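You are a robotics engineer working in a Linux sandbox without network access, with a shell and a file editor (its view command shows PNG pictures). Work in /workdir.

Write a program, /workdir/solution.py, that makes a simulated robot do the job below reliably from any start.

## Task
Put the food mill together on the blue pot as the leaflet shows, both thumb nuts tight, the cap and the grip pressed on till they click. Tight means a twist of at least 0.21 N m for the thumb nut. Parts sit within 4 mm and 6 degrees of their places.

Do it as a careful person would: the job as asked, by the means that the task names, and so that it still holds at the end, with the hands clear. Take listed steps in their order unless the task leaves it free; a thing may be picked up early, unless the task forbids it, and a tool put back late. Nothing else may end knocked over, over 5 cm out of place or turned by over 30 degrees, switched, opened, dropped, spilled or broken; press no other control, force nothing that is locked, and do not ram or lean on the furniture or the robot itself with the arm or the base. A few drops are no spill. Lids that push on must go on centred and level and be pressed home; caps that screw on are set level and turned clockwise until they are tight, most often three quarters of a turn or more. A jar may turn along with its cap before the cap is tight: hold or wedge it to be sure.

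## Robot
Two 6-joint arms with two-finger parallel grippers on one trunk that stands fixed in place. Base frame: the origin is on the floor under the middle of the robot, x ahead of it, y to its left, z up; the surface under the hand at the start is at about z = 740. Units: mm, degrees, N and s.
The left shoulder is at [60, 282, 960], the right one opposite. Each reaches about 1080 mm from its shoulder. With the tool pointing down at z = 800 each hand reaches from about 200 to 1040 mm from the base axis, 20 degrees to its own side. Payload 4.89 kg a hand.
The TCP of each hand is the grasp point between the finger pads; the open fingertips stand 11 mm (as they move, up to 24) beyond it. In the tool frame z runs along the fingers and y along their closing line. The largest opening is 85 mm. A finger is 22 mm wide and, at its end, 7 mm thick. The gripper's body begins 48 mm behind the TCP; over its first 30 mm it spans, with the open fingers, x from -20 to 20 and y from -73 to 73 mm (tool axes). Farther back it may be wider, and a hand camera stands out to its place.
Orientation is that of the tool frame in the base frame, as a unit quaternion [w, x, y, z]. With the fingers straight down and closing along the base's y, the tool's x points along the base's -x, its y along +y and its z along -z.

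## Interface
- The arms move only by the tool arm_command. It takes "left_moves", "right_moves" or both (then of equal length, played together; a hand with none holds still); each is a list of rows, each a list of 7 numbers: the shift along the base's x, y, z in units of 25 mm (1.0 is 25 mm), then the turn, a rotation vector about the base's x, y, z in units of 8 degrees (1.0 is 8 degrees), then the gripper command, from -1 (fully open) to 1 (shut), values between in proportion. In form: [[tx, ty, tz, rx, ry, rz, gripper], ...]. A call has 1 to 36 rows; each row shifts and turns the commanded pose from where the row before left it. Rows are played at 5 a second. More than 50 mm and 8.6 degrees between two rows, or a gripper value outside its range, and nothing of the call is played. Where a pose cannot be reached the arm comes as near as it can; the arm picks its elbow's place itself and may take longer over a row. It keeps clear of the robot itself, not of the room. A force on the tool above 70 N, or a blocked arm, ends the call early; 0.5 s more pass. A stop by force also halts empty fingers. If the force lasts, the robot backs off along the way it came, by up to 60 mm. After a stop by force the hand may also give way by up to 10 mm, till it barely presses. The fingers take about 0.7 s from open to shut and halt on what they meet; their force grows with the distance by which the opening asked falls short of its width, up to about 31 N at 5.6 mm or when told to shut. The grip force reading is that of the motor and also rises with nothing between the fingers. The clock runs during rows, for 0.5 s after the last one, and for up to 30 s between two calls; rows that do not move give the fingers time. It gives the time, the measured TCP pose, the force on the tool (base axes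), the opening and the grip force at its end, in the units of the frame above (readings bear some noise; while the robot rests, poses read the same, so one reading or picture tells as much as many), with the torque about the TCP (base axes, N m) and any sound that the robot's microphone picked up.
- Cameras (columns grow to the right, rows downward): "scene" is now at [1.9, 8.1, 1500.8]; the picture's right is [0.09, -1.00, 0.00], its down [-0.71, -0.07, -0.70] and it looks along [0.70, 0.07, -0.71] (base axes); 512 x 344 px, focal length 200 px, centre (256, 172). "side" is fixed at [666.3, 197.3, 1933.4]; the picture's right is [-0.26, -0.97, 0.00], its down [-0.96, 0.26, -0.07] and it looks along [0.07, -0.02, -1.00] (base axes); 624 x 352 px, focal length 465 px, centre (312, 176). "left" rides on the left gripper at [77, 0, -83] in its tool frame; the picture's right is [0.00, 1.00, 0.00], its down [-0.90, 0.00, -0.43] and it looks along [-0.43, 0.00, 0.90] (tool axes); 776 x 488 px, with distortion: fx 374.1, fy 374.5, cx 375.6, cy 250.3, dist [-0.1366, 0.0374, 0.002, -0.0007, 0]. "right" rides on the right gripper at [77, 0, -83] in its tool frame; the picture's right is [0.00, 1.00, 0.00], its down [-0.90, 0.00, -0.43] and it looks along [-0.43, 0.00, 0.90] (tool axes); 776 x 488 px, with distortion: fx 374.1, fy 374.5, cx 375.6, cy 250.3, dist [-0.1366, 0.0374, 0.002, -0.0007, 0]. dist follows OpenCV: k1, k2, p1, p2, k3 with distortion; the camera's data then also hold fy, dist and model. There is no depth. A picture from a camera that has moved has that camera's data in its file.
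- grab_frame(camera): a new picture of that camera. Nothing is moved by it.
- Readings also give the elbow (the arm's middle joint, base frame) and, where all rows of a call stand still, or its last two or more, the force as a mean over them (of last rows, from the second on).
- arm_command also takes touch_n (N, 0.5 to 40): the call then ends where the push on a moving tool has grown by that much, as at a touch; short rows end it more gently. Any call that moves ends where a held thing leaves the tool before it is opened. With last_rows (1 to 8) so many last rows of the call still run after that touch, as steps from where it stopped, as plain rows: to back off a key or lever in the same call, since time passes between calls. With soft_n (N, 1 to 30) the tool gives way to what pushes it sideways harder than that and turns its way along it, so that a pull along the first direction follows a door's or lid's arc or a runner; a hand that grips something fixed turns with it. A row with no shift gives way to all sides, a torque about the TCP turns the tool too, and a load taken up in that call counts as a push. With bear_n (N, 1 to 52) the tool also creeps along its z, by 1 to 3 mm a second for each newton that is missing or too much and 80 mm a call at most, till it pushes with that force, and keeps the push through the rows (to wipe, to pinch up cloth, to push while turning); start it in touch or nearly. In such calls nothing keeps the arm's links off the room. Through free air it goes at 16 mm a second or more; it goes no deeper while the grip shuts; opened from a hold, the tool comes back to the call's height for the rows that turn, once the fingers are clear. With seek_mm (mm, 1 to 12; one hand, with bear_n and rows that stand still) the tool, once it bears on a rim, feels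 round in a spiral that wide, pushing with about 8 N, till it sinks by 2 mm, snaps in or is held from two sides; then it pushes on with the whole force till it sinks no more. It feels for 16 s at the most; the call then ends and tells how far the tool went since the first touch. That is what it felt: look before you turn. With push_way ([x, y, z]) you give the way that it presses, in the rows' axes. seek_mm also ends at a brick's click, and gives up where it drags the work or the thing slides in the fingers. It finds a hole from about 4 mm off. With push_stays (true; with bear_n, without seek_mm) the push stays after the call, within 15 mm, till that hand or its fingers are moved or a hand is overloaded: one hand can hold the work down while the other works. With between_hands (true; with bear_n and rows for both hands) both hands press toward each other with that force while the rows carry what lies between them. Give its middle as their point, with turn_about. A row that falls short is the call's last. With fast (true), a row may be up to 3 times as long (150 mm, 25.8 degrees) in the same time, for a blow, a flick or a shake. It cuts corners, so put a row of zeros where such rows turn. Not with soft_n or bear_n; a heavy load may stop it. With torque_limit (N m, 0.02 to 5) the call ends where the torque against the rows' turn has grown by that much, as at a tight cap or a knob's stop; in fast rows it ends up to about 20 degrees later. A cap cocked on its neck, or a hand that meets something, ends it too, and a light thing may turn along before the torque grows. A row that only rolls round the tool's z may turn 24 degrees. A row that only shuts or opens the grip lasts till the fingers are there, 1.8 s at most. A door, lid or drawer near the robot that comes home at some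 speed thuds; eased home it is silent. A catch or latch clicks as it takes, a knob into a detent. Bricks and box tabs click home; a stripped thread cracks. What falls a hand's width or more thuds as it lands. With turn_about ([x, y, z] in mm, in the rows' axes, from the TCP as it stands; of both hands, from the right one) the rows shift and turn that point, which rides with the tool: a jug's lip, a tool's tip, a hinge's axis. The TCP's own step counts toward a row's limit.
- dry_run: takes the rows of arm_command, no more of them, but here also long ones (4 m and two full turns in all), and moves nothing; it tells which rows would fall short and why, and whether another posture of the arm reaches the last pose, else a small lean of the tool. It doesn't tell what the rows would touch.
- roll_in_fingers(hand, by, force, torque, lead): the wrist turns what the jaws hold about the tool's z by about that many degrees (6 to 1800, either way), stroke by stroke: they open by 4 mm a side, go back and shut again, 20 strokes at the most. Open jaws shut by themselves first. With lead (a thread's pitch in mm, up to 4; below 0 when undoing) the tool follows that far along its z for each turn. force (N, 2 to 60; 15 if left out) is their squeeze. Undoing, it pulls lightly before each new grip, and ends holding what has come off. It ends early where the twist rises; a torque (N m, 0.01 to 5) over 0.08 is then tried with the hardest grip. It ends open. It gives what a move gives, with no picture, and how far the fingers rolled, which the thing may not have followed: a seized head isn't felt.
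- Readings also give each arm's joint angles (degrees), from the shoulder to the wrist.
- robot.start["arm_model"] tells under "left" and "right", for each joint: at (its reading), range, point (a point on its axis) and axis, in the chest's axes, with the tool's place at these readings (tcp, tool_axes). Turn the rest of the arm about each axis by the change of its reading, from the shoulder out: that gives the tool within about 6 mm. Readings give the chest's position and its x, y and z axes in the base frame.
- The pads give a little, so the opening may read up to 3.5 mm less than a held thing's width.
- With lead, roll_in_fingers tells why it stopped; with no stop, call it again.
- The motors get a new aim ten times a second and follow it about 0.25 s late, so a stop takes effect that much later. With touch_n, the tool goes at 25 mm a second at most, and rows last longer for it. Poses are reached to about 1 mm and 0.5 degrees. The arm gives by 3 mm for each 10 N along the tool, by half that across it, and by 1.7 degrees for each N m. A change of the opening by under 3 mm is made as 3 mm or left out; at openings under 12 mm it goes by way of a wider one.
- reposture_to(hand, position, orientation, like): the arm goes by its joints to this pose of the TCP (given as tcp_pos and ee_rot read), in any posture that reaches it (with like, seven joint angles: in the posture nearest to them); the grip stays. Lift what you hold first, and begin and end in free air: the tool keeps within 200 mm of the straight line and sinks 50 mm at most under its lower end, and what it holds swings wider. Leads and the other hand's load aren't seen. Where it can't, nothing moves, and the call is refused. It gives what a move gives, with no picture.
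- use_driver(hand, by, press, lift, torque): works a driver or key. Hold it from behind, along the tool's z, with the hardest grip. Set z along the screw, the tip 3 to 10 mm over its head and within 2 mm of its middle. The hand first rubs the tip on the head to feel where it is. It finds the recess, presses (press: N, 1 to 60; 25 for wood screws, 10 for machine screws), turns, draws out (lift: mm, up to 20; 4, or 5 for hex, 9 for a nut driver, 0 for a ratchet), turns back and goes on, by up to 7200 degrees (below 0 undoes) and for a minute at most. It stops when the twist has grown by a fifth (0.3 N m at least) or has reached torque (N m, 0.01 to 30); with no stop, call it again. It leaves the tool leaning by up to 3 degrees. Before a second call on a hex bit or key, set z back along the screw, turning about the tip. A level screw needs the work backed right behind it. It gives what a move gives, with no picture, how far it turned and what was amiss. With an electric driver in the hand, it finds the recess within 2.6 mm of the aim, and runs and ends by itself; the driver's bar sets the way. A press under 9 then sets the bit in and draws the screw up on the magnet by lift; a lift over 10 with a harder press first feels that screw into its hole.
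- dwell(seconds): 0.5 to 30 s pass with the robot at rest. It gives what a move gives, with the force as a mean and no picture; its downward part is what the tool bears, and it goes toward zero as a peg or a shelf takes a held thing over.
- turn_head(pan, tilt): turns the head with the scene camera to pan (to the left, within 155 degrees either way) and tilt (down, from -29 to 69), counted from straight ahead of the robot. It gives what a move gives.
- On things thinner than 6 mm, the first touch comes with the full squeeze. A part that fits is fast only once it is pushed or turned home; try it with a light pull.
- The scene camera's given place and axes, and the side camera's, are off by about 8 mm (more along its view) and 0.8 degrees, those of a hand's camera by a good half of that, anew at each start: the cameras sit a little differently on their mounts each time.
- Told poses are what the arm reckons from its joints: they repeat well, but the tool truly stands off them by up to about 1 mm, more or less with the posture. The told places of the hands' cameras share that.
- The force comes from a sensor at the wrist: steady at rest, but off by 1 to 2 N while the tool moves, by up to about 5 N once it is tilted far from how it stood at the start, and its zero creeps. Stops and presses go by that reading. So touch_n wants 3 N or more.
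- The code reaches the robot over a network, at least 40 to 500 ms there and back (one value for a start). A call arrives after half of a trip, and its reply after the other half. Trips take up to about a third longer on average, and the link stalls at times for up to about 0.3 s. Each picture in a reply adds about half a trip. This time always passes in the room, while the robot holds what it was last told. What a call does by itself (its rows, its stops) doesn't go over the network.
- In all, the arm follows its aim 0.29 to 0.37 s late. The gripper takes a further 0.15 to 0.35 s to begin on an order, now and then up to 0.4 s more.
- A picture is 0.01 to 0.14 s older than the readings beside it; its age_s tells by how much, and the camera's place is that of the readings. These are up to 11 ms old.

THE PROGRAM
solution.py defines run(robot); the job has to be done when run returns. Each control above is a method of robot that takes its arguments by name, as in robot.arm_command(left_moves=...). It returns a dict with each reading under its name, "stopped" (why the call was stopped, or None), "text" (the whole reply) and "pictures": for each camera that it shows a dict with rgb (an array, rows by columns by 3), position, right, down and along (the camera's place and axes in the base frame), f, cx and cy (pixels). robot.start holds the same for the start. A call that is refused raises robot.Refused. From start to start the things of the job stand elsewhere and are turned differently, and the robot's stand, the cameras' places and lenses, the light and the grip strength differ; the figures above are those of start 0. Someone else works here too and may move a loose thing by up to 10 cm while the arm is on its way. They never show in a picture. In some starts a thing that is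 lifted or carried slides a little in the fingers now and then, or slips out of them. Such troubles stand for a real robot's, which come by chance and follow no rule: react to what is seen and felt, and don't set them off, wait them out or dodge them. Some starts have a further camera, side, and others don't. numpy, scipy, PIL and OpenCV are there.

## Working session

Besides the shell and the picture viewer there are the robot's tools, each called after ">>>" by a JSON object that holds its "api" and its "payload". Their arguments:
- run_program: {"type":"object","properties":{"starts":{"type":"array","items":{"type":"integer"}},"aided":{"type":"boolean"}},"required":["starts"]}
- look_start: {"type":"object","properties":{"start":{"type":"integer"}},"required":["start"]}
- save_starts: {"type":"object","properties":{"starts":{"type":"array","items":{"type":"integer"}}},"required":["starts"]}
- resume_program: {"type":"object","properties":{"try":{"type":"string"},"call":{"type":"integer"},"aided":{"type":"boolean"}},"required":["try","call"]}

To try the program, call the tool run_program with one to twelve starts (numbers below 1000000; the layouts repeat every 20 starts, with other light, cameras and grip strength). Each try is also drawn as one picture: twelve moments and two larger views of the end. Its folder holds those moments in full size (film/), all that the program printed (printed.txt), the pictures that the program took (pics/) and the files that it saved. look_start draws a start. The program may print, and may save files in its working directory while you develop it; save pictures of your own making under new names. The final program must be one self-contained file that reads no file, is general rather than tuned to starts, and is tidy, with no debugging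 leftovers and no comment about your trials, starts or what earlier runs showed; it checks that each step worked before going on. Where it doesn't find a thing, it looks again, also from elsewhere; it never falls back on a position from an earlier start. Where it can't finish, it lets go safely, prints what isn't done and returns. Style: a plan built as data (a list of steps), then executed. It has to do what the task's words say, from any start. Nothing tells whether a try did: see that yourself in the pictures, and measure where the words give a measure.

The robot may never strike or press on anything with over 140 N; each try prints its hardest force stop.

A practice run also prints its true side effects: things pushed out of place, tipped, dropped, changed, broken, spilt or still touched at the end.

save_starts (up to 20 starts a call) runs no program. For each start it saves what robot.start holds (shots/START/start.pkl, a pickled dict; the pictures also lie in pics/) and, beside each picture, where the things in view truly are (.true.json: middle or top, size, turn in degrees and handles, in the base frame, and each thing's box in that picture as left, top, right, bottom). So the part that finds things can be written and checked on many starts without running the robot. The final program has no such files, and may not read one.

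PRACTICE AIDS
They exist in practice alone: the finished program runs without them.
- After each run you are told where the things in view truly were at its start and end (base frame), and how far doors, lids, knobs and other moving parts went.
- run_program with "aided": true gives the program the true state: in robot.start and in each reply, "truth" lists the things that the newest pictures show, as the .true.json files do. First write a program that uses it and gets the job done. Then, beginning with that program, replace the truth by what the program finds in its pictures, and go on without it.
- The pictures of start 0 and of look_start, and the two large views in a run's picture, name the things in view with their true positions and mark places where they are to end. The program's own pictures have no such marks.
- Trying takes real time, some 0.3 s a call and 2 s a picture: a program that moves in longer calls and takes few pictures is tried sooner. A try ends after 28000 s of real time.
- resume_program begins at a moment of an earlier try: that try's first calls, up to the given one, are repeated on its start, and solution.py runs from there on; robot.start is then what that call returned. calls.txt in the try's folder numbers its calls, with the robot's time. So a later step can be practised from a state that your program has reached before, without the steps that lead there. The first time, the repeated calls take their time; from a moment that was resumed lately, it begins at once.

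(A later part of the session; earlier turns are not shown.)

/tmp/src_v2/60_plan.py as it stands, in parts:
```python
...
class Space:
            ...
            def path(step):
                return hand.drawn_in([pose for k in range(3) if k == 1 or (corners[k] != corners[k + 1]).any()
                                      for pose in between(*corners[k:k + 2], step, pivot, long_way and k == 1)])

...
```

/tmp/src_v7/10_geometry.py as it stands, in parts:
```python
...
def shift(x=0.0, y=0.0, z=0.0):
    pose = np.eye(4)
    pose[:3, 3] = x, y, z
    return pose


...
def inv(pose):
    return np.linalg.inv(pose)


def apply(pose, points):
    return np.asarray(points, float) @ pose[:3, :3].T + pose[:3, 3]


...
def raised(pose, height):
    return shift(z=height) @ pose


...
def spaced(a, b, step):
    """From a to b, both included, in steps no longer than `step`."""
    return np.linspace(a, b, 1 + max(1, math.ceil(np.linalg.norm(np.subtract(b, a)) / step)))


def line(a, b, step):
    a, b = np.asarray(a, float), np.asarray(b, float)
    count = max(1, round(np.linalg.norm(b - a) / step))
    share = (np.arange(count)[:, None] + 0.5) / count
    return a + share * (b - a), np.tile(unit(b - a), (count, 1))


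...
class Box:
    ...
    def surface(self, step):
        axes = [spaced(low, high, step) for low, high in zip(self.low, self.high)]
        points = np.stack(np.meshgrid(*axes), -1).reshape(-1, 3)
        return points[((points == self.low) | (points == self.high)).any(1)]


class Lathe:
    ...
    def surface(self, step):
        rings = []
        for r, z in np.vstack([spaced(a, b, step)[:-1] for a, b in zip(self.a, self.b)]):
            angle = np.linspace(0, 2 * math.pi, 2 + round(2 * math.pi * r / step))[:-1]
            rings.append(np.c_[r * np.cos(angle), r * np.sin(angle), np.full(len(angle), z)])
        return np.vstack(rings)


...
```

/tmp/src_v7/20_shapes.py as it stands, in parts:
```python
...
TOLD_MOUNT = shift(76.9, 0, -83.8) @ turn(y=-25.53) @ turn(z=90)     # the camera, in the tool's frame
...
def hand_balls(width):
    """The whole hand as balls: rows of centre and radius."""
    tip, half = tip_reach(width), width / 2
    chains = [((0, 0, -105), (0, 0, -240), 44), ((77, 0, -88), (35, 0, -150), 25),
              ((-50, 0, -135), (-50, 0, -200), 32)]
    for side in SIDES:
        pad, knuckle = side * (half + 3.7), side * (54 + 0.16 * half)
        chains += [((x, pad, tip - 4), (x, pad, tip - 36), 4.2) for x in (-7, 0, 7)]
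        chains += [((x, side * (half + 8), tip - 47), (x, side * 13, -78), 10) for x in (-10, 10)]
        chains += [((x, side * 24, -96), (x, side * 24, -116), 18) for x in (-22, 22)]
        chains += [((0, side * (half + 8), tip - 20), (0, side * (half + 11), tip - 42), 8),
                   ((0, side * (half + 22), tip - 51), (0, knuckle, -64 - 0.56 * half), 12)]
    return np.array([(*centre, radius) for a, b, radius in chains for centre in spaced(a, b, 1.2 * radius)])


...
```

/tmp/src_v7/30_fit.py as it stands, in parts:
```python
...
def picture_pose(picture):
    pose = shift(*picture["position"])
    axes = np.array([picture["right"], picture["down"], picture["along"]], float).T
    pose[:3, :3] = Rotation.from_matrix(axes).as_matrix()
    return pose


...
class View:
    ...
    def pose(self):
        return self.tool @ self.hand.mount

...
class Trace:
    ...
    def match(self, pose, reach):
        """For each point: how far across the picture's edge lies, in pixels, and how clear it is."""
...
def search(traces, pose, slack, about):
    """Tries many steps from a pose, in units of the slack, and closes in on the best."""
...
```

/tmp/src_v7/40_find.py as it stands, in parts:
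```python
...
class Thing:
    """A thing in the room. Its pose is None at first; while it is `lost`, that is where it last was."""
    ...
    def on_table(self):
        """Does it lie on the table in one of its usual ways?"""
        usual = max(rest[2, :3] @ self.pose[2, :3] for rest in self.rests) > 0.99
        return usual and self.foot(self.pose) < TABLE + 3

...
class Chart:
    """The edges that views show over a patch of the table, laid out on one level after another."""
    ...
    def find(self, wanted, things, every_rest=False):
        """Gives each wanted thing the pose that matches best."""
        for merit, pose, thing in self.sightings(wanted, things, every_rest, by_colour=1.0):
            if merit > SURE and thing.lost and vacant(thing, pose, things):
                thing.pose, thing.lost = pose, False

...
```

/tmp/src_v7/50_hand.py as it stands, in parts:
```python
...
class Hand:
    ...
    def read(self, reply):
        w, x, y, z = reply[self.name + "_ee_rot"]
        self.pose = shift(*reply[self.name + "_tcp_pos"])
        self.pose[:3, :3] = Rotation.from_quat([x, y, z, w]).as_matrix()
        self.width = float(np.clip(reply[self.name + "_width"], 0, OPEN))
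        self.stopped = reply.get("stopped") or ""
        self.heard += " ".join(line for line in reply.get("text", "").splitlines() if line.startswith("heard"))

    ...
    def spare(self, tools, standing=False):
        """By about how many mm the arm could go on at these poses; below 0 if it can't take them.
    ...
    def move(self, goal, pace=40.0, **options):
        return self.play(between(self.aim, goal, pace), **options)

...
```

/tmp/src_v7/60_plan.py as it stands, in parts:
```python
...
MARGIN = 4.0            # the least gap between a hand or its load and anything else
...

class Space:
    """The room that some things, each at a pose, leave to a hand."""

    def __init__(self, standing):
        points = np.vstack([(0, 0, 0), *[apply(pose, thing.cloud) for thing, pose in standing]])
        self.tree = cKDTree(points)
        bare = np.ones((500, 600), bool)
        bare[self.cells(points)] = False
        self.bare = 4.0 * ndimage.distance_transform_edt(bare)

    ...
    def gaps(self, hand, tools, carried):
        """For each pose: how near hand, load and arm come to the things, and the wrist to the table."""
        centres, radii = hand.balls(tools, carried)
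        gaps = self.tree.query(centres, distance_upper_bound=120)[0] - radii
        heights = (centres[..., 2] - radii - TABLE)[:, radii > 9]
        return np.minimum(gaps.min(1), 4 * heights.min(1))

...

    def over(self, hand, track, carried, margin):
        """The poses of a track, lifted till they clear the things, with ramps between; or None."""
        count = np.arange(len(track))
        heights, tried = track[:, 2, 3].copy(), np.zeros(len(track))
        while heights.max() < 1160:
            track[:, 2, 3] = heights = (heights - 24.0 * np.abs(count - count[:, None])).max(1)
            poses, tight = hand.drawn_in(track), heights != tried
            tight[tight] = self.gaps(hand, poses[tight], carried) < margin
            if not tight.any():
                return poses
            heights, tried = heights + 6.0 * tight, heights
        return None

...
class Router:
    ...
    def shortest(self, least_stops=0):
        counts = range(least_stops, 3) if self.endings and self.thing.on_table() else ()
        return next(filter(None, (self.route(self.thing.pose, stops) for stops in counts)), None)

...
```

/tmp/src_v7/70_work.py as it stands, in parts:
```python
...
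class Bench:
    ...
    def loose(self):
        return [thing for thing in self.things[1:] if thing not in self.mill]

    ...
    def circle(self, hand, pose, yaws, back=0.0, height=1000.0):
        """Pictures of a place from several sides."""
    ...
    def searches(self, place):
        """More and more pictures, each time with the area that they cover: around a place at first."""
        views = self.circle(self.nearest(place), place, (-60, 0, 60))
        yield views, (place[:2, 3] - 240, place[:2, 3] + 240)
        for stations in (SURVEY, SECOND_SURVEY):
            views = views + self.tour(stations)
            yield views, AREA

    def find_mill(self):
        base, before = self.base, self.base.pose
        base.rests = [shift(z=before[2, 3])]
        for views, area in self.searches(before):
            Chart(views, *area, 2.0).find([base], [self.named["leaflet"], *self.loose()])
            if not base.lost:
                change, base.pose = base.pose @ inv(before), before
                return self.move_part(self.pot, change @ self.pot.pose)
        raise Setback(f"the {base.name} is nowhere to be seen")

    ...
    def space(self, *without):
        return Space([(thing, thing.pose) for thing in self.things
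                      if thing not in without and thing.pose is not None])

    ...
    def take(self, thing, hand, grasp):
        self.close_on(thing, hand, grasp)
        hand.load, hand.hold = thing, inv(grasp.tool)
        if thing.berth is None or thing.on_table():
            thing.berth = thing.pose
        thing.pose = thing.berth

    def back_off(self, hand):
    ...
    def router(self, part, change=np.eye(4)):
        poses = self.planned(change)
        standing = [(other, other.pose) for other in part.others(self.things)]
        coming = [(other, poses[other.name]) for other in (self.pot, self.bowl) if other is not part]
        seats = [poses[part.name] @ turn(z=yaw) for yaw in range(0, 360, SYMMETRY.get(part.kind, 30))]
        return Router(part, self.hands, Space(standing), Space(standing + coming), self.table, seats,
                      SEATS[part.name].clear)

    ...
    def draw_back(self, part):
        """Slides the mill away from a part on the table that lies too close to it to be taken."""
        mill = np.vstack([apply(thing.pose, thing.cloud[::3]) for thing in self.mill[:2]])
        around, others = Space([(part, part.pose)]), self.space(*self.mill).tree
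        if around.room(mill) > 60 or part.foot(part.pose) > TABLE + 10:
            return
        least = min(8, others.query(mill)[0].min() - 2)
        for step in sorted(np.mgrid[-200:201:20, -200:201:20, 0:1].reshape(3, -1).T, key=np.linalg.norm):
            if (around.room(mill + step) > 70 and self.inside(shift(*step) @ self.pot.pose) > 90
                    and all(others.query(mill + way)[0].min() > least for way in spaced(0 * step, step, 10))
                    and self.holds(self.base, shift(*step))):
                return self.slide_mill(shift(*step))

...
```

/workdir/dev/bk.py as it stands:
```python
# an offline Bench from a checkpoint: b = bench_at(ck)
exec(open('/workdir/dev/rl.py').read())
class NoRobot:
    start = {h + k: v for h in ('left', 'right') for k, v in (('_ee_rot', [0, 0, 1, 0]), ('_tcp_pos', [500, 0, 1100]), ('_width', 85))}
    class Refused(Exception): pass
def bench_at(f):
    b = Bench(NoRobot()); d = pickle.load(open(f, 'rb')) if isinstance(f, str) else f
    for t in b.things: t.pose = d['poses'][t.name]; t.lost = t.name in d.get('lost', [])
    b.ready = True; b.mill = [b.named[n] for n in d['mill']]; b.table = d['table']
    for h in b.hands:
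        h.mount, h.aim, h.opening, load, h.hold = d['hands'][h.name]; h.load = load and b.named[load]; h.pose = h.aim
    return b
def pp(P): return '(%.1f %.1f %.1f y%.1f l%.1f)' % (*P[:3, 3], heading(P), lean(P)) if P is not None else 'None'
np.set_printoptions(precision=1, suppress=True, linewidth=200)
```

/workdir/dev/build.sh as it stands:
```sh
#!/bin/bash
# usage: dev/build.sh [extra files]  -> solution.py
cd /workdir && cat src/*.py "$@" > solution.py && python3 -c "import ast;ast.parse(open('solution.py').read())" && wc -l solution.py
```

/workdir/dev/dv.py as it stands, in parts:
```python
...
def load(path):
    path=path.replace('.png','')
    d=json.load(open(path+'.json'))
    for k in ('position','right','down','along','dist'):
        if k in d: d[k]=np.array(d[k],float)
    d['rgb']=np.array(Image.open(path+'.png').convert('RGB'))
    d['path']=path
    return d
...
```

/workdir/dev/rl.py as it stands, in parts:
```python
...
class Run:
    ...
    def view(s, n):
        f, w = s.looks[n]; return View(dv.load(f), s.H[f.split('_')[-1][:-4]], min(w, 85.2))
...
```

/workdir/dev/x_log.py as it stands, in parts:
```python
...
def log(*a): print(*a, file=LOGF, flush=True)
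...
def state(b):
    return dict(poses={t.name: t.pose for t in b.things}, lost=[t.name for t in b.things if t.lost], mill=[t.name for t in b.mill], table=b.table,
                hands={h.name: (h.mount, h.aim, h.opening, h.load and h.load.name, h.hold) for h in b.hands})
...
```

```bash
cd /workdir; export OMP_NUM_THREADS=1 OPENBLAS_NUM_THREADS=1; cp -r src /tmp/src_v7b; python3 - <<'E'
import re
p='src/60_plan.py'; s=open(p).read()
old='''    def over(self, hand, track, carried, margin):'''
new='''    def way_out(self, hand):
        """The least level step after which the load can rise without catching under anything."""
        points, fingers = apply(hand.aim @ hand.hold, hand.load.cloud), hand_balls(round(hand.width))
        least = min(MARGIN, self.gaps(hand, [hand.aim], fingers)[0] - 2)
        for step in level_steps(100, 10):
            slide = spaced(0 * step, step, 5)
            way = np.vstack([slide[2:], spaced(step + [0, 0, 10], step + [0, 0, 110], 5)])
            if all(self.tree.query(points + by, distance_upper_bound=3)[0].min() > 2 for by in way):
                tools = np.array([shift(*by) @ hand.aim for by in slide])
                if hand.spare(tools).min() > -6 and self.gaps(hand, tools, fingers).min() >= least:
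                    return step
        return np.zeros(3)

    def over(self, hand, track, carried, margin):'''
assert old in s; s=s.replace(old,new)
old='''class Space:
'''
new='''def level_steps(reach, pitch):
    """Level steps on a grid, the short ones first."""
    return sorted(np.mgrid[-reach:reach + 1:pitch, -reach:reach + 1:pitch, 0:1].reshape(3, -1).T, key=np.linalg.norm)


class Space:
'''
assert old in s; s=s.replace(old,new); open(p,'w').write(s)
p='src/70_work.py'; s=open(p).read()
old="for step in sorted(np.mgrid[-200:201:20, -200:201:20, 0:1].reshape(3, -1).T, key=np.linalg.norm):"
assert old in s; s=s.replace(old,"for step in level_steps(200, 20):")
old='''        if thing.berth is None or thing.on_table():
            thing.berth = thing.pose
        thing.pose = thing.berth
'''
new='''        step = self.space(thing).way_out(hand) if thing.on_table() else np.zeros(3)
        if thing.berth is None or thing.on_table():
            thing.berth = shift(*step) @ thing.pose
        thing.pose = thing.berth
        if step.any():
            hand.move(shift(*step) @ raised(hand.aim, 3), pace=5)
'''
assert old in s; s=s.replace(old,new)
old='''        for views, area in self.searches(before):
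            Chart(views, *area, 2.0).find([base], [self.named["leaflet"], *self.loose()])
'''
new='''        for stage, (views, area) in enumerate(self.searches(before)):
            Chart(views, *area, 2.0).find([base], [self.named["leaflet"], *(self.loose() if stage == 0 else [])])
'''
assert old in s; s=s.replace(old,new)
open(p,'w').write(s)
E
cat > /tmp/t1.py <<'E'
exec(open('/workdir/dev/bk.py').read())
import time
b=bench_at('/workdir/runs/024_start8008/ck_put_asidedisc_39.pkl')
d=b.named['disc']
r=b.router(d).shortest(least_stops=1); c=r[0]; h=c.hand
h.aim=h.pose=d.pose@c.grasp.tool; h.load=d; h.hold=inv(c.grasp.tool); h.width=12
t=time.time(); print(h.name, pp(h.aim), b.space(d).way_out(h), time.time()-t)
E
cat dev/ld.py | head -20; python3 /tmp/t1.py
```

```text
import glob, pickle, json, sys, types, os
import numpy as np
np.set_printoptions(precision=2, suppress=True, linewidth=200)
sys.path.insert(0, '/workdir/dev')
import dv
exec(''.join(open(f).read() for f in sorted(glob.glob('/workdir/src/*.py'))))
NOM = shift(77, 0, -83.7) @ np.array([[0, -.9024, -.4309, 0], [1, 0, 0, 0], [0, -.4309, .9024, 0], [0, 0, 0, 1]])
NOM[:3, :3] = Rotation.from_matrix(NOM[:3, :3]).as_matrix()
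class FH:
    def __init__(s, name, mount): s.name = name; s.told_mount = mount.copy(); s.mount = mount.copy()
def told_mount0(h):
    d = pickle.load(open('/workdir/shots/0/start.pkl', 'rb'))
    T = shift(*d[h + '_tcp_pos']); T[:3, :3] = Rotation.from_matrix(np.array(d['arm_model'][h]['tool_axes']).T).as_matrix()
    return inv(T) @ picture_pose(d['pictures'][h])
NAMES = {'blue enamel pot': 'pot', 'food mill bowl': 'bowl', 'sieve disc': 'disc', 'spiral sweeper': 'sweeper', 'coil spring': 'spring', 'white collar': 'collar',
         'cross bar': 'bar', 'red crank': 'crank', 'thumb nut': 'nut', 'wooden grip': 'grip', 'red cap': 'cap', 'leaflet': 'leaflet'}
def true_pose(t):
    n = NAMES[t['name']]; c = t['centre']
    if n == 'grip' and t['tilt'] > 45:
        return None
right (941.8 -7.5 769.9 y44.2 l135.0) [ 10 -40   0] 0.17507433891296387
```

```bash
cd /workdir; grep -l "fingers met something" runs/0{17,19,20,21,22,23,24}_*/{log,printed}.txt 2>/dev/null; for f in $(grep -l "fingers met something" runs/0{17,19,20,21,22,23,24}_*/log.txt 2>/dev/null); do echo $f; grep -B7 -A1 "SETBACK.*fingers met something" $f | cut -c1-170 | head -24; done
```

```text
runs/017_start1028/log.txt
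runs/019_start3016/log.txt
runs/024_start8000/log.txt
runs/024_start8004/log.txt
runs/024_start8006/log.txt
runs/024_start8000/printed.txt
runs/024_start8004/printed.txt
runs/024_start8006/printed.txt
runs/017_start1028/log.txt
== reach_for spring tilt 0
152 t412  l 13 [-141  38 -149]  -> [698.9 157.2 853. ] F [ 0.6 -0.3  1.7] T 0.04 0.09 0.00 w 39.3 
153 look left spring[700.0, 159.0, 754.0] y-97.0 t0
    fit spring (701.2 160.0 740.0 y-0.0 l0.0) moved [ 1.3  0.6  0.   0.   0.  -0.1] sup 0.70
    tint spring -0.14 0.29 -0.41 factor 0.90
154 t413  l 1 [ 1  1 -14]  -> [700.4 159.  839.3] F [ 1.  -0.5  0.7] T 0.07 0.14 0.04 w 39.3 
155 t417  l 12 [ 1  1 -58] touch_n=6 -> [701.4 159.5 783.9] F [0.8 0.3 1.2] T -0.07 0.11 0.02 w 39.3 row 12: TOUCH
== SETBACK in reach_for : the fingers met something at the spring
== recover  
--
== reach_for spring tilt 0
157 t421  l 7 [ 0 1 -3]  -> [701.8 160.2 850.8] F [ 0.2 -0.4  1.1] T 0.05 0.04 0.03 w 39.3 
158 look left spring[700.0, 159.0, 754.0] y-97.0 t0
    fit spring (701.1 160.0 740.0 y-0.0 l0.0) moved [-0.1  0.   0.   0.   0.  -0. ] sup 0.65
    tint spring -0.15 0.29 -0.40 factor 0.90
159 t422  l 1 [ -2 -2 -12]  -> [699.4 158.7 839.3] F [ 0.2 -0.2  0.8] T 0.03 0.02 0.01 w 39.3 
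160 t426  l 12 [ 2  1 -58] touch_n=6 -> [701.5 159.6 783. ] F [-0.1 -1.4  1.7] T 0.16 -0.01 -0.01 w 39.3 row 12: TOUCH
== SETBACK in reach_for : the fingers met something at the spring
== recover  
--
== reach_for spring tilt 0
162 t430  l 7 [ 0 0 -2]  -> [700.4 160.5 851.6] F [-0.1 -0.3  0.8] T 0.02 -0.04 0.02 w 39.3 
163 look left spring[700.0, 159.0, 754.0] y-97.0 t0
    fit spring (700.9 160.0 740.0 y-0.1 l0.0) moved [-0.2 -0.   0.   0.   0.  -0.1] sup 0.70
runs/019_start3016/log.txt
== reach_for spring tilt 0
89 t260  l 27 [-127  97 -149]  -> [640.2 216.2 851.2] F [-0.7  0.1  0.7] T -0.03 -0.10 0.01 w 38.8 
90 look left spring[640.0, 216.0, 754.0] y-60.0 t0
    fit spring (638.7 216.3 740.0 y-0.1 l0.0) moved [-0.9  0.6  0.   0.   0.  -0.1] sup 0.71
    tint spring -0.14 0.29 -0.26 factor 0.95
91 t261  l 1 [ 0  0 -15]  -> [639.4 215.8 836.8] F [ 0.  -0.2  0.2] T 0.00 0.00 0.00 w 38.8 
92 t264  l 12 [ -1  0 -56] touch_n=6 -> [639.  216.  783.5] F [0.  0.6 0.9] T -0.09 0.01 0.00 w 38.8 row 12: TOUCH
== SETBACK in reach_for : the fingers met something at the spring
== recover  
runs/024_start8000/log.txt
277 t745  l 25 [-222 644  86]  -> [ 471.1  620.  1100.7] F [ 0.5  0.4 -0.1] T -0.04 0.05 0.02 w 85.1 
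278 t753  r 35 [ 239 654 -264]  -> [709.8  33.4 837.4] F [ 0.9  0.4 -0.1] T -0.03 0.12 0.01 w 44.5 
279 look right bar[709.0, 35.0, 748.0] y-90.0 t0
    fit bar (709.0 33.4 740.0 y90.4 l0.0) moved [ 0.1 -0.7  0.   0.   0.   0. ] sup 0.94
    tint bar -0.24 0.39 0.08 factor 0.92
280 t754  r 1 [ -1  1 -16]  -> [709.1  34.3 821.1] F [0.7 0.5 0.5] T -0.06 0.10 0.03 w 44.5 
281 t757  r 11 [ 0 -1 -55] touch_n=6 -> [709.8  33.  772. ] F [0.9 0.6 1. ] T -0.07 0.13 0.01 w 44.5 row 11: TOUCH
== SETBACK in reach_for : the fingers met something at the bar
== recover  
runs/024_start8004/log.txt
== reach_for spring tilt 0
125 t327  l 12 [-103  11 -149]  -> [734.9 149.5 851.3] F [-0.7  0.1 -0.1] T -0.01 -0.10 0.00 w 38.8 
126 look left spring[736.0, 150.0, 754.0] y169.0 t0
    fit spring (735.5 148.8 740.0 y0.0 l0.0) moved [-0.1 -0.3  0.   0.   0.   0. ] sup 0.70
    tint spring -0.16 0.32 -0.35 factor 0.98
127 t328  l 1 [ 0  0 -15]  -> [734.3 149.1 835.7] F [-0.8  0.  -0.1] T -0.01 -0.10 0.00 w 38.8 
128 t332  l 11 [ 1  0 -55] touch_n=6 -> [735.9 149.1 786.1] F [-0.6 -0.3  1.5] T 0.08 -0.11 0.01 w 38.8 row 11: TOUCH
== SETBACK in reach_for : the fingers met something at the spring
== recover  
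runs/024_start8006/log.txt
== reach_for spring tilt 0
175 t466  l 11 [ -88 -26 -149]  -> [716.9  73.7 852. ] F [-0.1  0.3  0.2] T -0.07 0.02 -0.01 w 39.3 
176 look left spring[719.0, 74.0, 754.0] y-49.0 t0
    fit spring (719.1 73.4 740.0 y-0.0 l0.0) moved [ 1.6 -1.   0.   0.   0.  -0. ] sup 0.66
    tint spring -0.16 0.31 -0.37 factor 0.96
177 t467  l 1 [ 2 -1 -15]  -> [718.3  73.7 836. ] F [0.  0.3 0.5] T -0.04 0.02 0.02 w 39.3 
178 t470  l 12 [ 1  0 -55] touch_n=6 -> [719.9  73.6 785.2] F [0.1 0.1 0.3] T -0.02 -0.01 -0.02 w 39.3 row 12: TOUCH
== SETBACK in reach_for : the fingers met something at the spring
== recover  
```

```bash
cd /workdir; export OMP_NUM_THREADS=1 OPENBLAS_NUM_THREADS=1; cat > /tmp/t2.py <<'E'
exec(open('/workdir/dev/bk.py').read())
for d,call,pos in (('runs/017_start1028',153,(701.4,159.5,783.9)),('runs/019_start3016',90,(639.,216.,783.5)),('runs/024_start8004',126,(735.9,149.1,786.1)),('runs/024_start8006',176,(719.9,73.6,785.2))):
    R=Run(d); v=R.view(call); T=v.tool.copy(); T[:3,3]=pos
    st=R.state(call); b=bench_at(st)
    print(d,pp(T), st['mill'])
    B=hand_balls(39.0)
    for t in b.things:
        if t.kind=='spring' or t.pose is None: continue
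        P=apply(inv(T)@t.pose,surface(t.solids,2.0))
        g=(np.linalg.norm(P[:,None]-B[None,:,:3],axis=2)-B[:,3])
        i,j=np.unravel_index(g.argmin(),g.shape)
        if g.min()<25:
            print('  ',t.name,'gap %.1f'%g.min(),'pt',P[i],'ball',B[j], 'own',apply(inv(t.pose)@T,P[i]))
            top=P[(P[:,2]<P[:,2].min()+28)]; top=top[np.argsort(np.hypot(top[:,0],top[:,1]))[:1]]; print('      nearest high', top)
E
python3 /tmp/t2.py; grep -A40 "reach_for spring" runs/017_start1028/log.txt | grep -c TOUCH
```

```text
runs/017_start1028 (701.4 159.5 783.9 y-149.7 l179.8) ['pot', 'bowl', 'disc', 'sweeper']
   bowl gap 2.3 pt [-33.1  34.5 -82.7] ball [-22.  24. -96.  18.] own [   7.7 -169.2   77.2]
      nearest high [[-31.5  32.7 -79.6]]
runs/019_start3016 (639.0 216.0 783.5 y105.3 l179.6) ['pot', 'bowl', 'disc', 'sweeper']
   bowl gap 11.4 pt [-46.9 -26.9 -80.7] ball [-22. -24. -96.  18.] own [  -9.6 -181.    75. ]
      nearest high [[-49.8  -7.4 -80.8]]
runs/024_start8004 (735.9 149.1 786.1 y-150.1 l179.7) ['pot', 'bowl', 'disc', 'sweeper']
   bowl gap 11.4 pt [-16.1  73.9 -72.8] ball [  0.   57.1 -74.9  12. ] own [  11.4 -169.2   70.5]
      nearest high [[-51.8 -10.5 -83.1]]
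runs/024_start8006 (719.9 73.6 785.2 y-135.0 l179.8) ['pot', 'bowl', 'disc', 'sweeper']
   bowl gap 11.6 pt [-48.9 -25.2 -83.8] ball [-22. -24. -96.  18.] own [ 62.7 -76.8  80.5]
      nearest high [[-50.7 -11.4 -83.8]]
5
```

```bash
cd /workdir; export OMP_NUM_THREADS=1 OPENBLAS_NUM_THREADS=1; cat > /tmp/t2.py <<'E'
exec(open('/workdir/dev/bk.py').read())
import matplotlib; matplotlib.use('Agg'); import matplotlib.pyplot as plt
E
python3 /tmp/t2.py 2>&1 | tail -1
cat > /tmp/t3.py <<'E'
exec(open('/workdir/dev/bk.py').read())
rows=[]
for d in sorted(glob.glob('/workdir/runs/0[12][0-9]_start*')):
    if not os.path.exists(d+'/log.txt') or int(d.split('/')[-1][:3])<17: continue
    L=open(d+'/log.txt').read().splitlines()
    try: R=Run(d)
    except Exception as e: print(d,e); continue
    for i,l in enumerate(L):
        if l.startswith('== reach_for') and ' tilt 0' in l and l.split()[2] not in('bowl','pot'):
            blk=L[i+1:i+10]
            look=next((int(x.split()[0]) for x in blk if re.match(r'\d+ look',x)),None)
            t=next((x for x in blk if 'touch_n=6' in x),None)
            if look is None or t is None or int(t.split()[0])!=look+2: continue
            pos=[float(x) for x in re.search(r'-> \[([^]]*)\]',t)[1].split()]
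            f=R.looks[look][0]; pic=json.load(open(f[:-4]+'.json'))
            T=picture_pose(pic)@inv(TOLD_MOUNT); T[:3,3]=pos
            ck=[c for c in R.cks if int(c.split('_')[-1][:-4])<=look]
            st=pickle.load(open(ck[-1],'rb'))
            P=[]
            for n in ('bowl','pot'):
                if st['poses'][n] is not None and n not in st.get('lost',[]): P.append(apply(inv(T)@st['poses'][n],Thing(n).cloud))
            if not P: continue
            P=np.vstack(P); P=P[(np.abs(P[:,:2])<110).all(1)&(P[:,2]<-55)]
            rows.append((d.split('/')[-1],look,l.split()[2],'TOUCH' in t,f.split('_')[-1][:-4],P))
pickle.dump(rows,open('/tmp/rows.pkl','wb')); print(len(rows),sum(r[3] for r in rows))
E
python3 /tmp/t3.py
```

```text
ModuleNotFoundError: No module named 'matplotlib'
1307 12
```

```bash
cd /workdir; export OMP_NUM_THREADS=1 OPENBLAS_NUM_THREADS=1; cat > /tmp/t4.py <<'E'
import pickle,numpy as np,cv2
rows=pickle.load(open('/tmp/rows.pkl','rb'))
S=4
def px(P): return np.rint((P[:,:2]+110)*S).astype(int)
ims=[]
for lo,hi in ((-78,-70),(-82,-78),(-95,-82)):
    im=np.full((220*S,220*S,3),255,np.uint8)
    for g in range(-100,101,20):
        cv2.line(im,((g+110)*S,0),((g+110)*S,220*S),(220,220,220)); cv2.line(im,(0,(g+110)*S),(220*S,(g+110)*S),(220,220,220))
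        cv2.putText(im,str(g),((g+110)*S,12),0,.4,(0,0,0)); cv2.putText(im,str(g),(0,(g+110)*S),0,.4,(0,0,0))
    for touch in (False,True):
        for k,(d,look,name,t,h,P) in enumerate(rows):
            if t!=touch: continue
            Q=P[(P[:,2]>lo)&(P[:,2]<=hi)] if touch else P[P[:,2]<=hi]
            for u,v in px(Q): cv2.circle(im,(u,v),2,(0,0,255) if touch else (0,160,0),-1)
    ims.append(cv2.resize(im,None,fx=.7,fy=.7,interpolation=cv2.INTER_AREA))
cv2.imwrite('pics/m.png',np.hstack(ims))
for r in rows:
    if r[3]: print(r[:5],len(r[5]))
E
python3 /tmp/t4.py
```

```text
('017_start1028', 153, 'spring', True, 'left') 719
('017_start1028', 158, 'spring', True, 'left') 767
('017_start1028', 163, 'spring', True, 'left') 763
('017_start1028', 168, 'spring', True, 'left') 768
('018_start2005', 119, 'sweeper', True, 'right') 0
('018_start2005', 124, 'sweeper', True, 'right') 0
('018_start2005', 135, 'sweeper', True, 'right') 0
('018_start2011', 162, 'spring', True, 'left') 734
('019_start3016', 90, 'spring', True, 'left') 789
('024_start8000', 279, 'bar', True, 'right') 4
('024_start8004', 126, 'spring', True, 'left') 957
('024_start8006', 176, 'spring', True, 'left') 971
```

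View /workdir/pics/m.png

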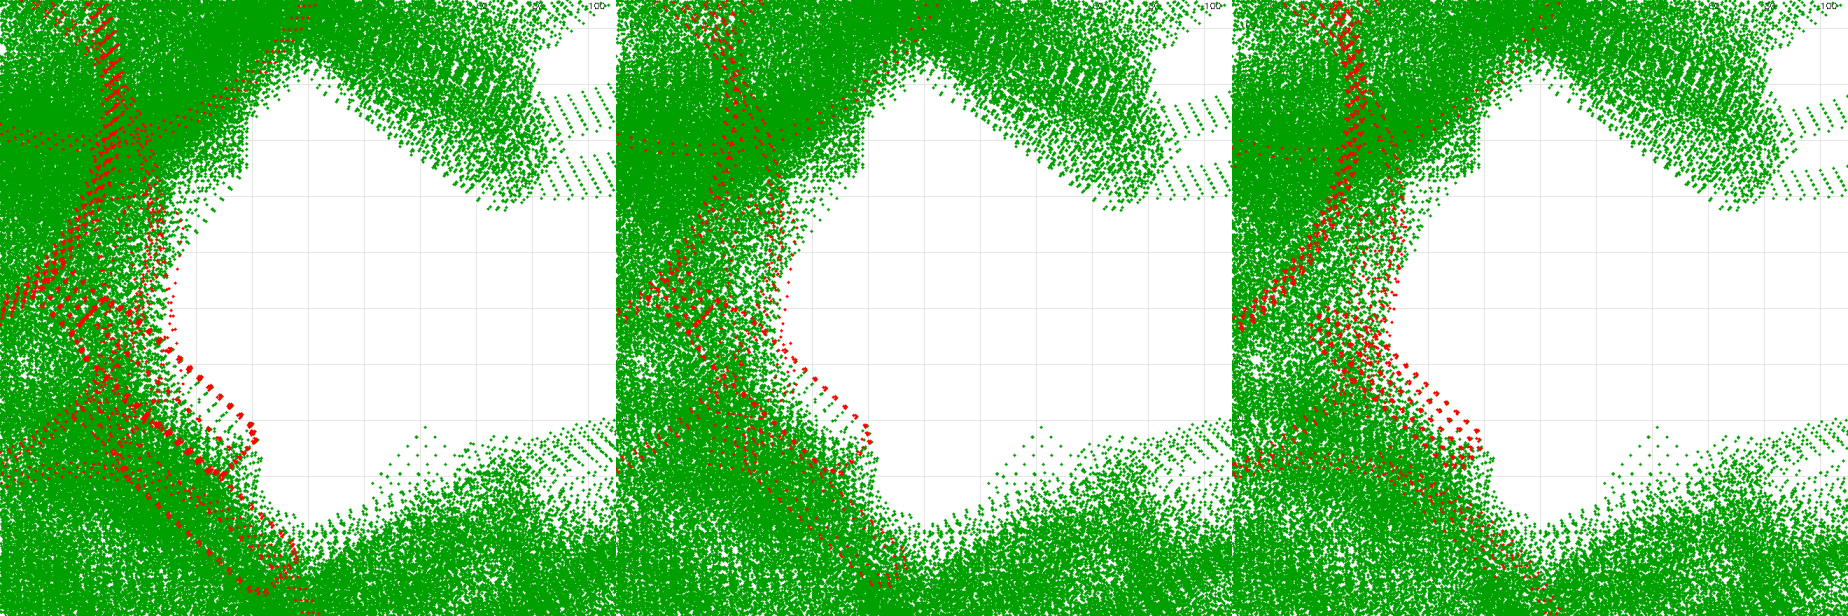

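```bash
cd /workdir; export OMP_NUM_THREADS=1 OPENBLAS_NUM_THREADS=1; cat > /tmp/t5.py <<'E'
import pickle,numpy as np
rows=pickle.load(open('/tmp/rows.pkl','rb'))
np.set_printoptions(linewidth=200)
xs=np.arange(-100,-20,5); ys=np.arange(-60,61,10)
def hm(P):
    H=np.zeros((len(ys),len(xs)),int)
    for i,y in enumerate(ys):
        for j,x in enumerate(xs):
            m=(np.abs(P[:,0]-x)<2.5)&(np.abs(P[:,1]-y)<5)
            if m.any(): H[i,j]=-P[m,2].min()
    return H
print(xs)
for h in ('left','right'):
    print(h); print(hm(np.vstack([r[5] for r in rows if not r[3] and r[4]==h])))
for r in rows:
    if r[3] and len(r[5])>10 and r[1] not in(158,163,168): print(r[:3]); print(hm(r[5]))
E
python3 /tmp/t5.py
```

```text
[-100  -95  -90  -85  -80  -75  -70  -65  -60  -55  -50  -45  -40  -35  -30  -25]
left
[[108 104 123 123 104 104 104 104 104 104 104 104 104 104 103 103]
 [110 123 123 104 104 104 104 104 104 104 104 103 103 102 102 102]
 [108 104 104 104 103 104 104 103 103 118 118 102  97  88  85   0]
 [103 111 124 124 104 104 103 102 102 118 102  98  97  81   0   0]
 [104 104 104 104 103 103 103 103 103 103  99  97   0   0   0   0]
 [104 103 103 103 103 103 102 102  99  99  95  59   0   0   0   0]
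 [104 104 104 103 103 103 103  98  94  88  79  59   0   0   0   0]
 [103 104 104 103 103 103 103 103  98  94  81  59  59   0   0   0]
 [103 103 104 104 103 103 103 103 103 103  94  85  81   0   0   0]
 [108 105 105 105 104 103 103 103 103 103 103 103  87  85  81  76]
 [108 103 103 105 105 105 104 103 103 103 103 103 103 103  87  85]
 [104 104 104 110 110 104 104 104 104 103 103 103 103 103 103 103]
 [104 104 104 104 104 104 104 104 104 104 103 103 103 103 103 103]]
right
[[ 59  59  59  59  59  59   0  59  59  59  59   0   0   0   0   0]
 [ 59  59  59  59  59  59  59  59   0   0   0   0   0   0   0   0]
 [ 59  59  59  59  59   0   0   0   0   0   0   0   0   0   0   0]
 [ 59   0   0   0   0   0   0   0   0   0   0   0   0   0   0   0]
 [  0   0   0   0   0   0   0   0   0   0   0   0   0   0   0   0]
 [  0   0   0   0   0   0   0   0   0   0   0   0   0   0   0   0]
 [ 99   0   0   0   0   0   0   0   0   0   0   0   0   0   0   0]
 [ 99  99  99  99   0   0   0   0   0   0   0   0   0   0   0   0]
 [120 120 120  99  99  99   0   0   0   0   0   0   0   0   0   0]
 [100 120  99  99  99   0   0   0   0   0   0   0   0   0   0   0]
 [100 100 100 100  59  59  59  59   0   0   0   0   0   0   0   0]
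 [ 77  82  91 100 100 100   0  59  59  58  58   0   0   0   0   0]
 [ 55  64  73  82  95 100 100   0   0  58  58  58   0   0   0   0]]
('017_start1028', 153, 'spring')
[[ 0  0  0  0 59 72 81 86  0  0  0  0  0  0  0  0]
 [ 0  0  0  0 68 77 86 86  0  0  0  0  0  0  0  0]
 [ 0  0  0 59 72 86 86  0  0  0  0  0  0  0  0  0]
 [ 0  0 63 77 86 86 86  0  0  0  0  0  0  0  0  0]
 [59 72 81 86 86  0  0  0  0  0  0  0  0  0  0  0]
 [81 86 86 86 77 77  0  0  0  0  0  0  0  0  0  0]
 [86 86 77 77 82 83 82 82 78  0  0  0  0  0  0  0]
 [ 0  0  0 78 83 84 85 84 84 82 78  0  0  0  0  0]
 [ 0  0  0  0 78 82 84 85 85 85 84 82 78  0  0  0]
 [ 0  0  0  0  0  0 78 82 84 85 85 85 84 82 78  0]
 [ 0  0  0  0  0  0  0  0 74 82 84 85 85 85 84 82]
 [ 0  0  0  0  0  0  0  0  0  0  0 82 84 84 85 84]
 [ 0  0  0  0  0  0  0  0  0  0  0  0  0 82 81  0]]
('018_start2011', 162, 'spring')
[[85 85 85 85 85 85 85 85 85 85 85 85 85  0  0  0]
 [85 85 85 85 85 85 85 85 76  0  0  0  0  0  0  0]
 [ 0  0  0  0  0 79 82 82 81 77  0  0  0  0  0  0]
 [ 0  0  0  0  0 81 84 85 84 81  0  0  0  0  0  0]
 [ 0  0  0  0  0 77 84 85 84 81 77  0  0  0  0  0]
 [ 0  0  0  0  0 77 81 84 85 84 77  0  0  0  0  0]
 [ 0  0  0  0  0 73 81 84 85 84 81  0  0  0  0  0]
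 [ 0  0  0  0  0  0 81 84 85 84 81 73  0  0  0  0]
 [ 0  0  0  0  0  0 77 81 85 85 81 78  0  0  0  0]
 [ 0  0  0  0  0  0 78 81 84 85 84 78  0  0  0  0]
 [ 0  0  0  0  0  0  0  0  0  0  0  0  0  0  0  0]
 [ 0  0  0  0  0  0  0  0  0  0  0  0  0  0  0  0]
 [ 0  0  0  0  0  0  0  0  0  0  0  0  0  0  0  0]]
('019_start3016', 90, 'spring')
[[ 0  0  0  0  0  0  0  0  0  0  0  0  0  0  0  0]
 [ 0  0  0  0  0  0  0  0  0  0  0  0  0  0  0  0]
 [ 0  0  0  0  0  0  0 78 81 82  0  0  0  0  0  0]
 [ 0  0  0  0  0  0 74 82 84 85 84 78  0  0  0  0]
 [ 0  0  0  0  0  0 78 85 85 85 84 78  0  0  0  0]
 [ 0  0  0  0  0  0 82 85 85 85 82 74  0  0  0  0]
 [ 0  0  0  0  0 74 82 85 86 85 82  0  0  0  0  0]
 [ 0  0  0  0  0 78 82 85 86 85 78  0  0  0  0  0]
 [ 0  0  0  0  0 79 85 86 85 82 78  0  0  0  0  0]
 [ 0  0  0  0  0 82 85 86 85 82  0  0  0  0  0  0]
 [ 0  0  0  0  0 78 82 83 83 76  0  0  0  0  0  0]
 [86 86 86 86 86 86 86 86 86  0  0  0  0  0  0  0]
 [86 86 86 86 86 86 86 86 86 86 86 86 86 86  0  0]]
('024_start8004', 126, 'spring')
[[ 0  0  0  0  0  0 56 69 78 83  0  0  0  0  0  0]
 [ 0  0  0  0  0  0  0 60 74 83 83  0  0  0  0  0]
 [ 0  0  0  0  0  0  0 56 69 83 83  0  0  0  0  0]
 [ 0  0  0  0  0  0  0 56 69 83 83  0  0  0  0  0]
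 [ 0  0  0  0  0  0  0 60 69 83 83  0  0  0  0  0]
 [ 0  0  0  0  0  0  0 65 78 83 83  0  0  0  0  0]
 [ 0  0  0  0  0  0 60 74 83 83  0  0  0  0  0  0]
 [ 0  0  0  0  0 60 74 83 83  0  0  0  0  0  0  0]
 [ 0  0  0  0 65 78 83 83 83  0  0  0  0  0  0  0]
 [ 0  0 65 74 78 83 83 74  0  0  0  0  0  0  0  0]
 [69 74 83 83 83 83 74 74 78 79 75  0  0  0  0  0]
 [83 83 83  0  0 74 75 79 81 82 81 79 75  0  0  0]
 [ 0  0  0  0  0  0  0 79 81 82 82 82 81 79 75  0]]
('024_start8006', 176, 'spring')
[[ 0  0  0  0  0  0 56 65 83 83  0  0  0  0  0  0]
 [ 0  0  0  0  0  0  0 61 74 83 83  0  0  0  0  0]
 [ 0  0  0  0  0  0  0 56 70 83 83  0  0  0  0  0]
 [ 0  0  0  0  0  0  0  0 65 79 83  0  0  0  0  0]
 [ 0  0  0  0  0  0  0 56 70 83 83  0  0  0  0  0]
 [ 0  0  0  0  0  0  0 61 74 83 83  0  0  0  0  0]
 [ 0  0  0  0  0  0 61 70 83 83 83  0  0  0  0  0]
 [ 0  0  0  0  0 56 65 83 83 83  0  0  0  0  0  0]
 [ 0  0  0  0 65 74 83 83 83  0  0  0  0  0  0  0]
 [ 0  0 61 70 79 83 83 83  0  0  0  0  0  0  0  0]
 [65 74 79 83 83 83 75 75 79 76 76  0  0  0  0  0]
 [83 83 83  0  0 75 75 80 81 83 82 79 76  0  0  0]
 [83  0  0  0  0  0 73 79 82 83 83 83 82 79 75 71]]
```

```bash
cd /workdir; export OMP_NUM_THREADS=1 OPENBLAS_NUM_THREADS=1; cat > /tmp/t6.py <<'E'
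import pickle,numpy as np
rows=pickle.load(open('/tmp/rows.pkl','rb'))
np.set_printoptions(linewidth=200,precision=0,suppress=True)
out=[]
for r in rows:
    P=r[5]; Q=P[P[:,2]<-82]
    if len(Q):
        rad=np.hypot(Q[:,0],Q[:,1]); Q=Q[Q[:,0]<-25]; 
        if len(Q):
            rad=np.hypot(Q[:,0],Q[:,1]); k=rad.argmin()
            if rad[k]<62: out.append((rad[k],r[:5],Q[k],P[:,2].min()))
for o in sorted(out,key=lambda o:o[0]): print('%.1f'%o[0],*o[1:3],'%.0f'%o[3])
E
python3 /tmp/t6.py
```

```text
47.2 ('017_start1028', 158, 'spring', True, 'left') [-33.  34. -83.] -87
47.3 ('017_start1028', 173, 'spring', False, 'left') [-33.  34. -85.] -89
47.3 ('017_start1028', 153, 'spring', True, 'left') [-33.  33. -82.] -86
47.8 ('017_start1028', 163, 'spring', True, 'left') [-34.  33. -85.] -88
47.9 ('017_start1028', 168, 'spring', True, 'left') [-33.  34. -85.] -89
49.4 ('020_start4010', 69, 'disc', False, 'left') [-45. -21. -97.] -118
50.6 ('018_start2011', 167, 'spring', False, 'left') [-39.  32. -85.] -89
51.0 ('020_start4003', 284, 'second', False, 'left') [-48. -18. -91.] -103
51.3 ('019_start3016', 95, 'spring', False, 'left') [-39. -33. -85.] -89
51.4 ('021_start5003', 157, 'first', False, 'left') [-48. -19. -92.] -103
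51.5 ('024_start8001', 106, 'collar', False, 'left') [-45. -26. -90.] -102
51.8 ('019_start3016', 90, 'spring', True, 'left') [-51. -10. -83.] -87
52.0 ('024_start8006', 176, 'spring', True, 'left') [-51.  -9. -84.] -105
52.9 ('024_start8004', 126, 'spring', True, 'left') [-52. -11. -83.] -83
53.3 ('024_start8006', 181, 'spring', False, 'left') [-40. -35. -88.] -89
53.3 ('024_start8004', 131, 'spring', False, 'left') [-40. -35. -88.] -89
53.8 ('020_start4005', 100, 'spring', False, 'left') [-54.  -2. -83.] -87
54.3 ('023_start7001', 108, 'collar', False, 'left') [-27. -47. -91.] -103
54.4 ('017_start1026', 127, 'spring', False, 'left') [-53. -14. -88.] -108
54.9 ('023_start7016', 118, 'spring', False, 'left') [-55.  -7. -84.] -88
54.9 ('023_start7015', 179, 'first', False, 'left') [-26.  48. -91.] -103
54.9 ('017_start1025', 91, 'spring', False, 'left') [-29.  47. -84.] -88
55.0 ('020_start4006', 119, 'spring', False, 'left') [-54.  -9. -88.] -109
55.2 ('021_start5016', 90, 'spring', False, 'left') [-55.  -7. -84.] -88
55.2 ('017_start1037', 206, 'first', False, 'left') [ -44.   33. -104.] -104
55.3 ('020_start4002', 158, 'collar', False, 'left') [-49.  25. -91.] -102
55.4 ('018_start2011', 162, 'spring', True, 'left') [-55.   9. -84.] -85
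55.7 ('021_start5001', 106, 'collar', False, 'left') [-29. -47. -91.] -102
55.7 ('017_start1021', 130, 'collar', False, 'left') [-30. -47. -90.] -102
55.8 ('019_start3017', 264, 'second', False, 'left') [-27.  49. -91.] -103
56.2 ('019_start3008', 192, 'spring', False, 'left') [-56.   3. -85.] -88
56.4 ('024_start8009', 149, 'collar', False, 'left') [-27.  49. -91.] -103
56.5 ('020_start4001', 128, 'collar', False, 'left') [-28. -49. -91.] -102
56.6 ('023_start7016', 99, 'spring', False, 'left') [-56.  -9. -84.] -89
56.7 ('019_start3017', 237, 'first', False, 'left') [ -47.   32. -104.] -104
56.8 ('017_start1024', 157, 'spring', False, 'left') [-53.  21. -85.] -89
57.0 ('023_start7017', 226, 'second', False, 'left') [ -36.   44. -104.] -104
57.5 ('021_start5017', 249, 'second', False, 'left') [ -36.   45. -103.] -103
58.1 ('017_start1033', 78, 'spring', False, 'left') [-32. -49. -84.] -88
58.1 ('020_start4008', 179, 'spring', False, 'left') [-57.  13. -85.] -89
58.3 ('020_start4004', 141, 'spring', False, 'left') [-53.  24. -84.] -89
59.4 ('019_start3018', 282, 'second', False, 'left') [ -37.   47. -103.] -104
59.9 ('023_start7017', 325, 'cap', False, 'left') [-27. -54. -90.] -102
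60.4 ('017_start1037', 233, 'second', False, 'left') [-31.  52. -92.] -104
60.7 ('020_start4006', 327, 'second', False, 'left') [-28. -54. -91.] -102
61.3 ('024_start8005', 102, 'spring', False, 'left') [-59.  15. -84.] -87
61.5 ('020_start4003', 193, 'collar', False, 'left') [-32.  53. -91.] -103
62.0 ('019_start3012', 147, 'first', False, 'left') [ -49.  -38. -103.] -103
```

```bash
cd /workdir; export OMP_NUM_THREADS=1 OPENBLAS_NUM_THREADS=1; python3 - <<'E'
p='src/20_shapes.py'; s=open(p).read()
old='''                   ((0, side * (half + 22), tip - 51), (0, knuckle, -64 - 0.56 * half), 12)]
'''
new='''                   ((0, side * (half + 22), tip - 51), (0, knuckle, -64 - 0.56 * half), 12),
                   ((-45, side * 9, -92), (-45, side * 9, -104), 11)]
'''
assert old in s; s=s.replace(old,new); open(p,'w').write(s)
E
(python3 dev/simplan.py 'range(0,10)' 2 > /tmp/sp_a.txt 2>&1 &  python3 dev/simplan.py 'range(10,20)' 2 > /tmp/sp_b.txt 2>&1; wait); cat /tmp/sp_a.txt /tmp/sp_b.txt
```

```text
0: fir:L [0 0 0] bow:L dis:L swe:R swe:L spr:L col:L bar:L fir:L sec:L h2 bar:L swe:L cra:L gri:L45 gri:L cap:L h2 bar:L 20s
1: [0 0 0] bow:L dis:R dis:L swe:R swe:L spr:L col:L bar:L fir:L sec:L h2 bar:L swe:L cra:L gri:R45 gri:L cap:L h2 bar:L 22s
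2: col:L [0 0 0] bow:L dis:L15 dis:L swe:R swe:L spr:L col:L bar:L fir:L sec:L h2 bar:L swe:L cra:L gri:R45 gri:L cap:L h2 bar:L 28s
3: sec:L cra:L [0 0 0] bow:L dis:R dis:L (8s) swe:R swe:L (8s) spr:L col:L bar:L fir:L sec:L h2 bar:L swe:L cra:L gri:R45 gri:L cap:L h2 bar:L 33s
4: dis:R15 spr:L fir:L pot:L [-10 0 -10] bow:L dis:L swe:R swe:L spr:L col:L bar:L fir:L sec:L h2 bar:L swe:L cra:L gri:R45 gri:L cap:L h2 bar:L 31s
5: [0 0 0] bow:L dis:L swe:R swe:L spr:L col:L bar:L fir:L sec:L h2 bar:L swe:L cra:L gri:R45 gri:L cap:L h2 bar:L 21s
6: spr:R fir:R pot:L [-20 10 -10] bow:L dis:R dis:L swe:R swe:L spr:L col:L bar:R bar:L fir:L sec:L h2 bar:L swe:L cra:L gri:L45 gri:L cap:L h2 bar:L 28s
7: spr:L fir:L [0 0 0] bow:L dis:L swe:R35 swe:L (9s) spr:L col:L bar:L fir:L sec:L h2 bar:L swe:L cra:L gri:L49 gri:L cap:L h2 bar:L 31s
8: dis:R45 col:L fir:L gri:L pot:L [-30 20 -20] bow:L dis:L swe:R35 swe:L spr:L col:L bar:L fir:L sec:L h2 bar:L swe:L cra:L gri:L45 gri:L cap:R cap:L h2 bar:L 38s
9: col:L fir:L cap:L [0 0 0] bow:L dis:L swe:R swe:L spr:L col:L bar:L fir:L sec:L h2 bar:L swe:L cra:L gri:R15 gri:R69 gri:L (8s) cap:L h2 bar:L 36s
10: spr:L [0 0 0] bow:L dis:L swe:R swe:L spr:L col:L bar:L fir:L sec:L h2 bar:L swe:L cra:L gri:R45 gri:L cap:L h2 bar:L 19s
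11: spr:L col:L [0 0 0] bow:L dis:L15 dis:L swe:R35 swe:L spr:L col:L bar:L fir:L sec:L h2 bar:L swe:L cra:L gri:L49 gri:L cap:L h2 bar:L 27s
12: dis:R15 fir:L [0 0 0] bow:L dis:L swe:R swe:L spr:L col:L bar:L fir:L sec:L h2 bar:L swe:L cra:L gri:L49 gri:L cap:L h2 bar:L 26s
13: [0 0 0] bow:L dis:L swe:R swe:L (8s) spr:L col:L bar:L fir:L sec:L h2 bar:L swe:L cra:L gri:R45 gri:L cap:L h2 bar:L 24s
14: [0 0 0] bow:L dis:L swe:R swe:L (10s) spr:L col:L bar:L fir:L sec:L h2 bar:L swe:L cra:L gri:L45 gri:L cap:L35 cap:L h2 bar:L 34s
15: fir:R [0 0 0] bow:L dis:L15 dis:L swe:R swe:L spr:L col:L bar:R bar:L fir:L sec:L h2 bar:L swe:L cra:L gri:R45 gri:L cap:L h2 bar:L 29s
16: spr:R [0 0 0] bow:L dis:R dis:L swe:R swe:L spr:L col:L bar:L fir:L sec:L h2 bar:L swe:L cra:L gri:L45 gri:L cap:L h2 bar:L 27s
17: dis:L25 fir:L gri:R69 cap:L pot:L [-30 10 -10] bow:L dis:L swe:R45 swe:L spr:L col:L bar:R bar:L fir:L sec:L h2 bar:L swe:L cra:L gri:L cap:L h2 bar:L 36s
18: dis:L35 spr:L pot:L [-40 10 -20] bow:L dis:L swe:R35 swe:L spr:L col:L bar:R15 bar:L fir:L sec:L h2 bar:L swe:L cra:R cra:L gri:L45 gri:L cap:L h2 bar:L 26s
19: fir:L gri:R49 [0 0 0] bow:L dis:L swe:R swe:L (9s) spr:L col:L bar:L fir:L sec:L h2 bar:L swe:L cra:L gri:L cap:L h2 bar:L 32s
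```

```bash
cd /workdir; cp -r src /tmp/src_v8; dev/build.sh; awk 'length>120' solution.py | wc -l; python3 -m pyflakes solution.py 2>&1 | head; grep -n "open(\|pickle\|truth" solution.py; cp solution.py /tmp/solution_v8.py; cat /tmp/e22.txt | head -3
```

```text
2064 solution.py
0
python3.13: No module named pyflakes
6000 799 226 -90  752 226 840 -89  798 226 804 0  798 226 854 -88  798 226 843 0  798 227 863 0  798 226 877 -89  799 191 902 -89  800 117 888 0  796 337 888 0  800 155 916 0  798 226 911 0
6001 806 197 -89  759 196 840 -89  804 197 804 0  805 196 854 -88  803 195 843 0  804 195 863 0  805 196 877 91  806 160 902 -88  807 87 888 0  802 307 888 0  807 125 916 0  805 195 911 0
6002 796 224 -92  750 225 840 -92  795 224 804 0  794 223 854 -91  795 224 843 0  794 224 863 0  795 224 877 87  794 188 902 -91  799 334 888 0  791 114 888 0  793 153 916 0  795 223 911 0
```

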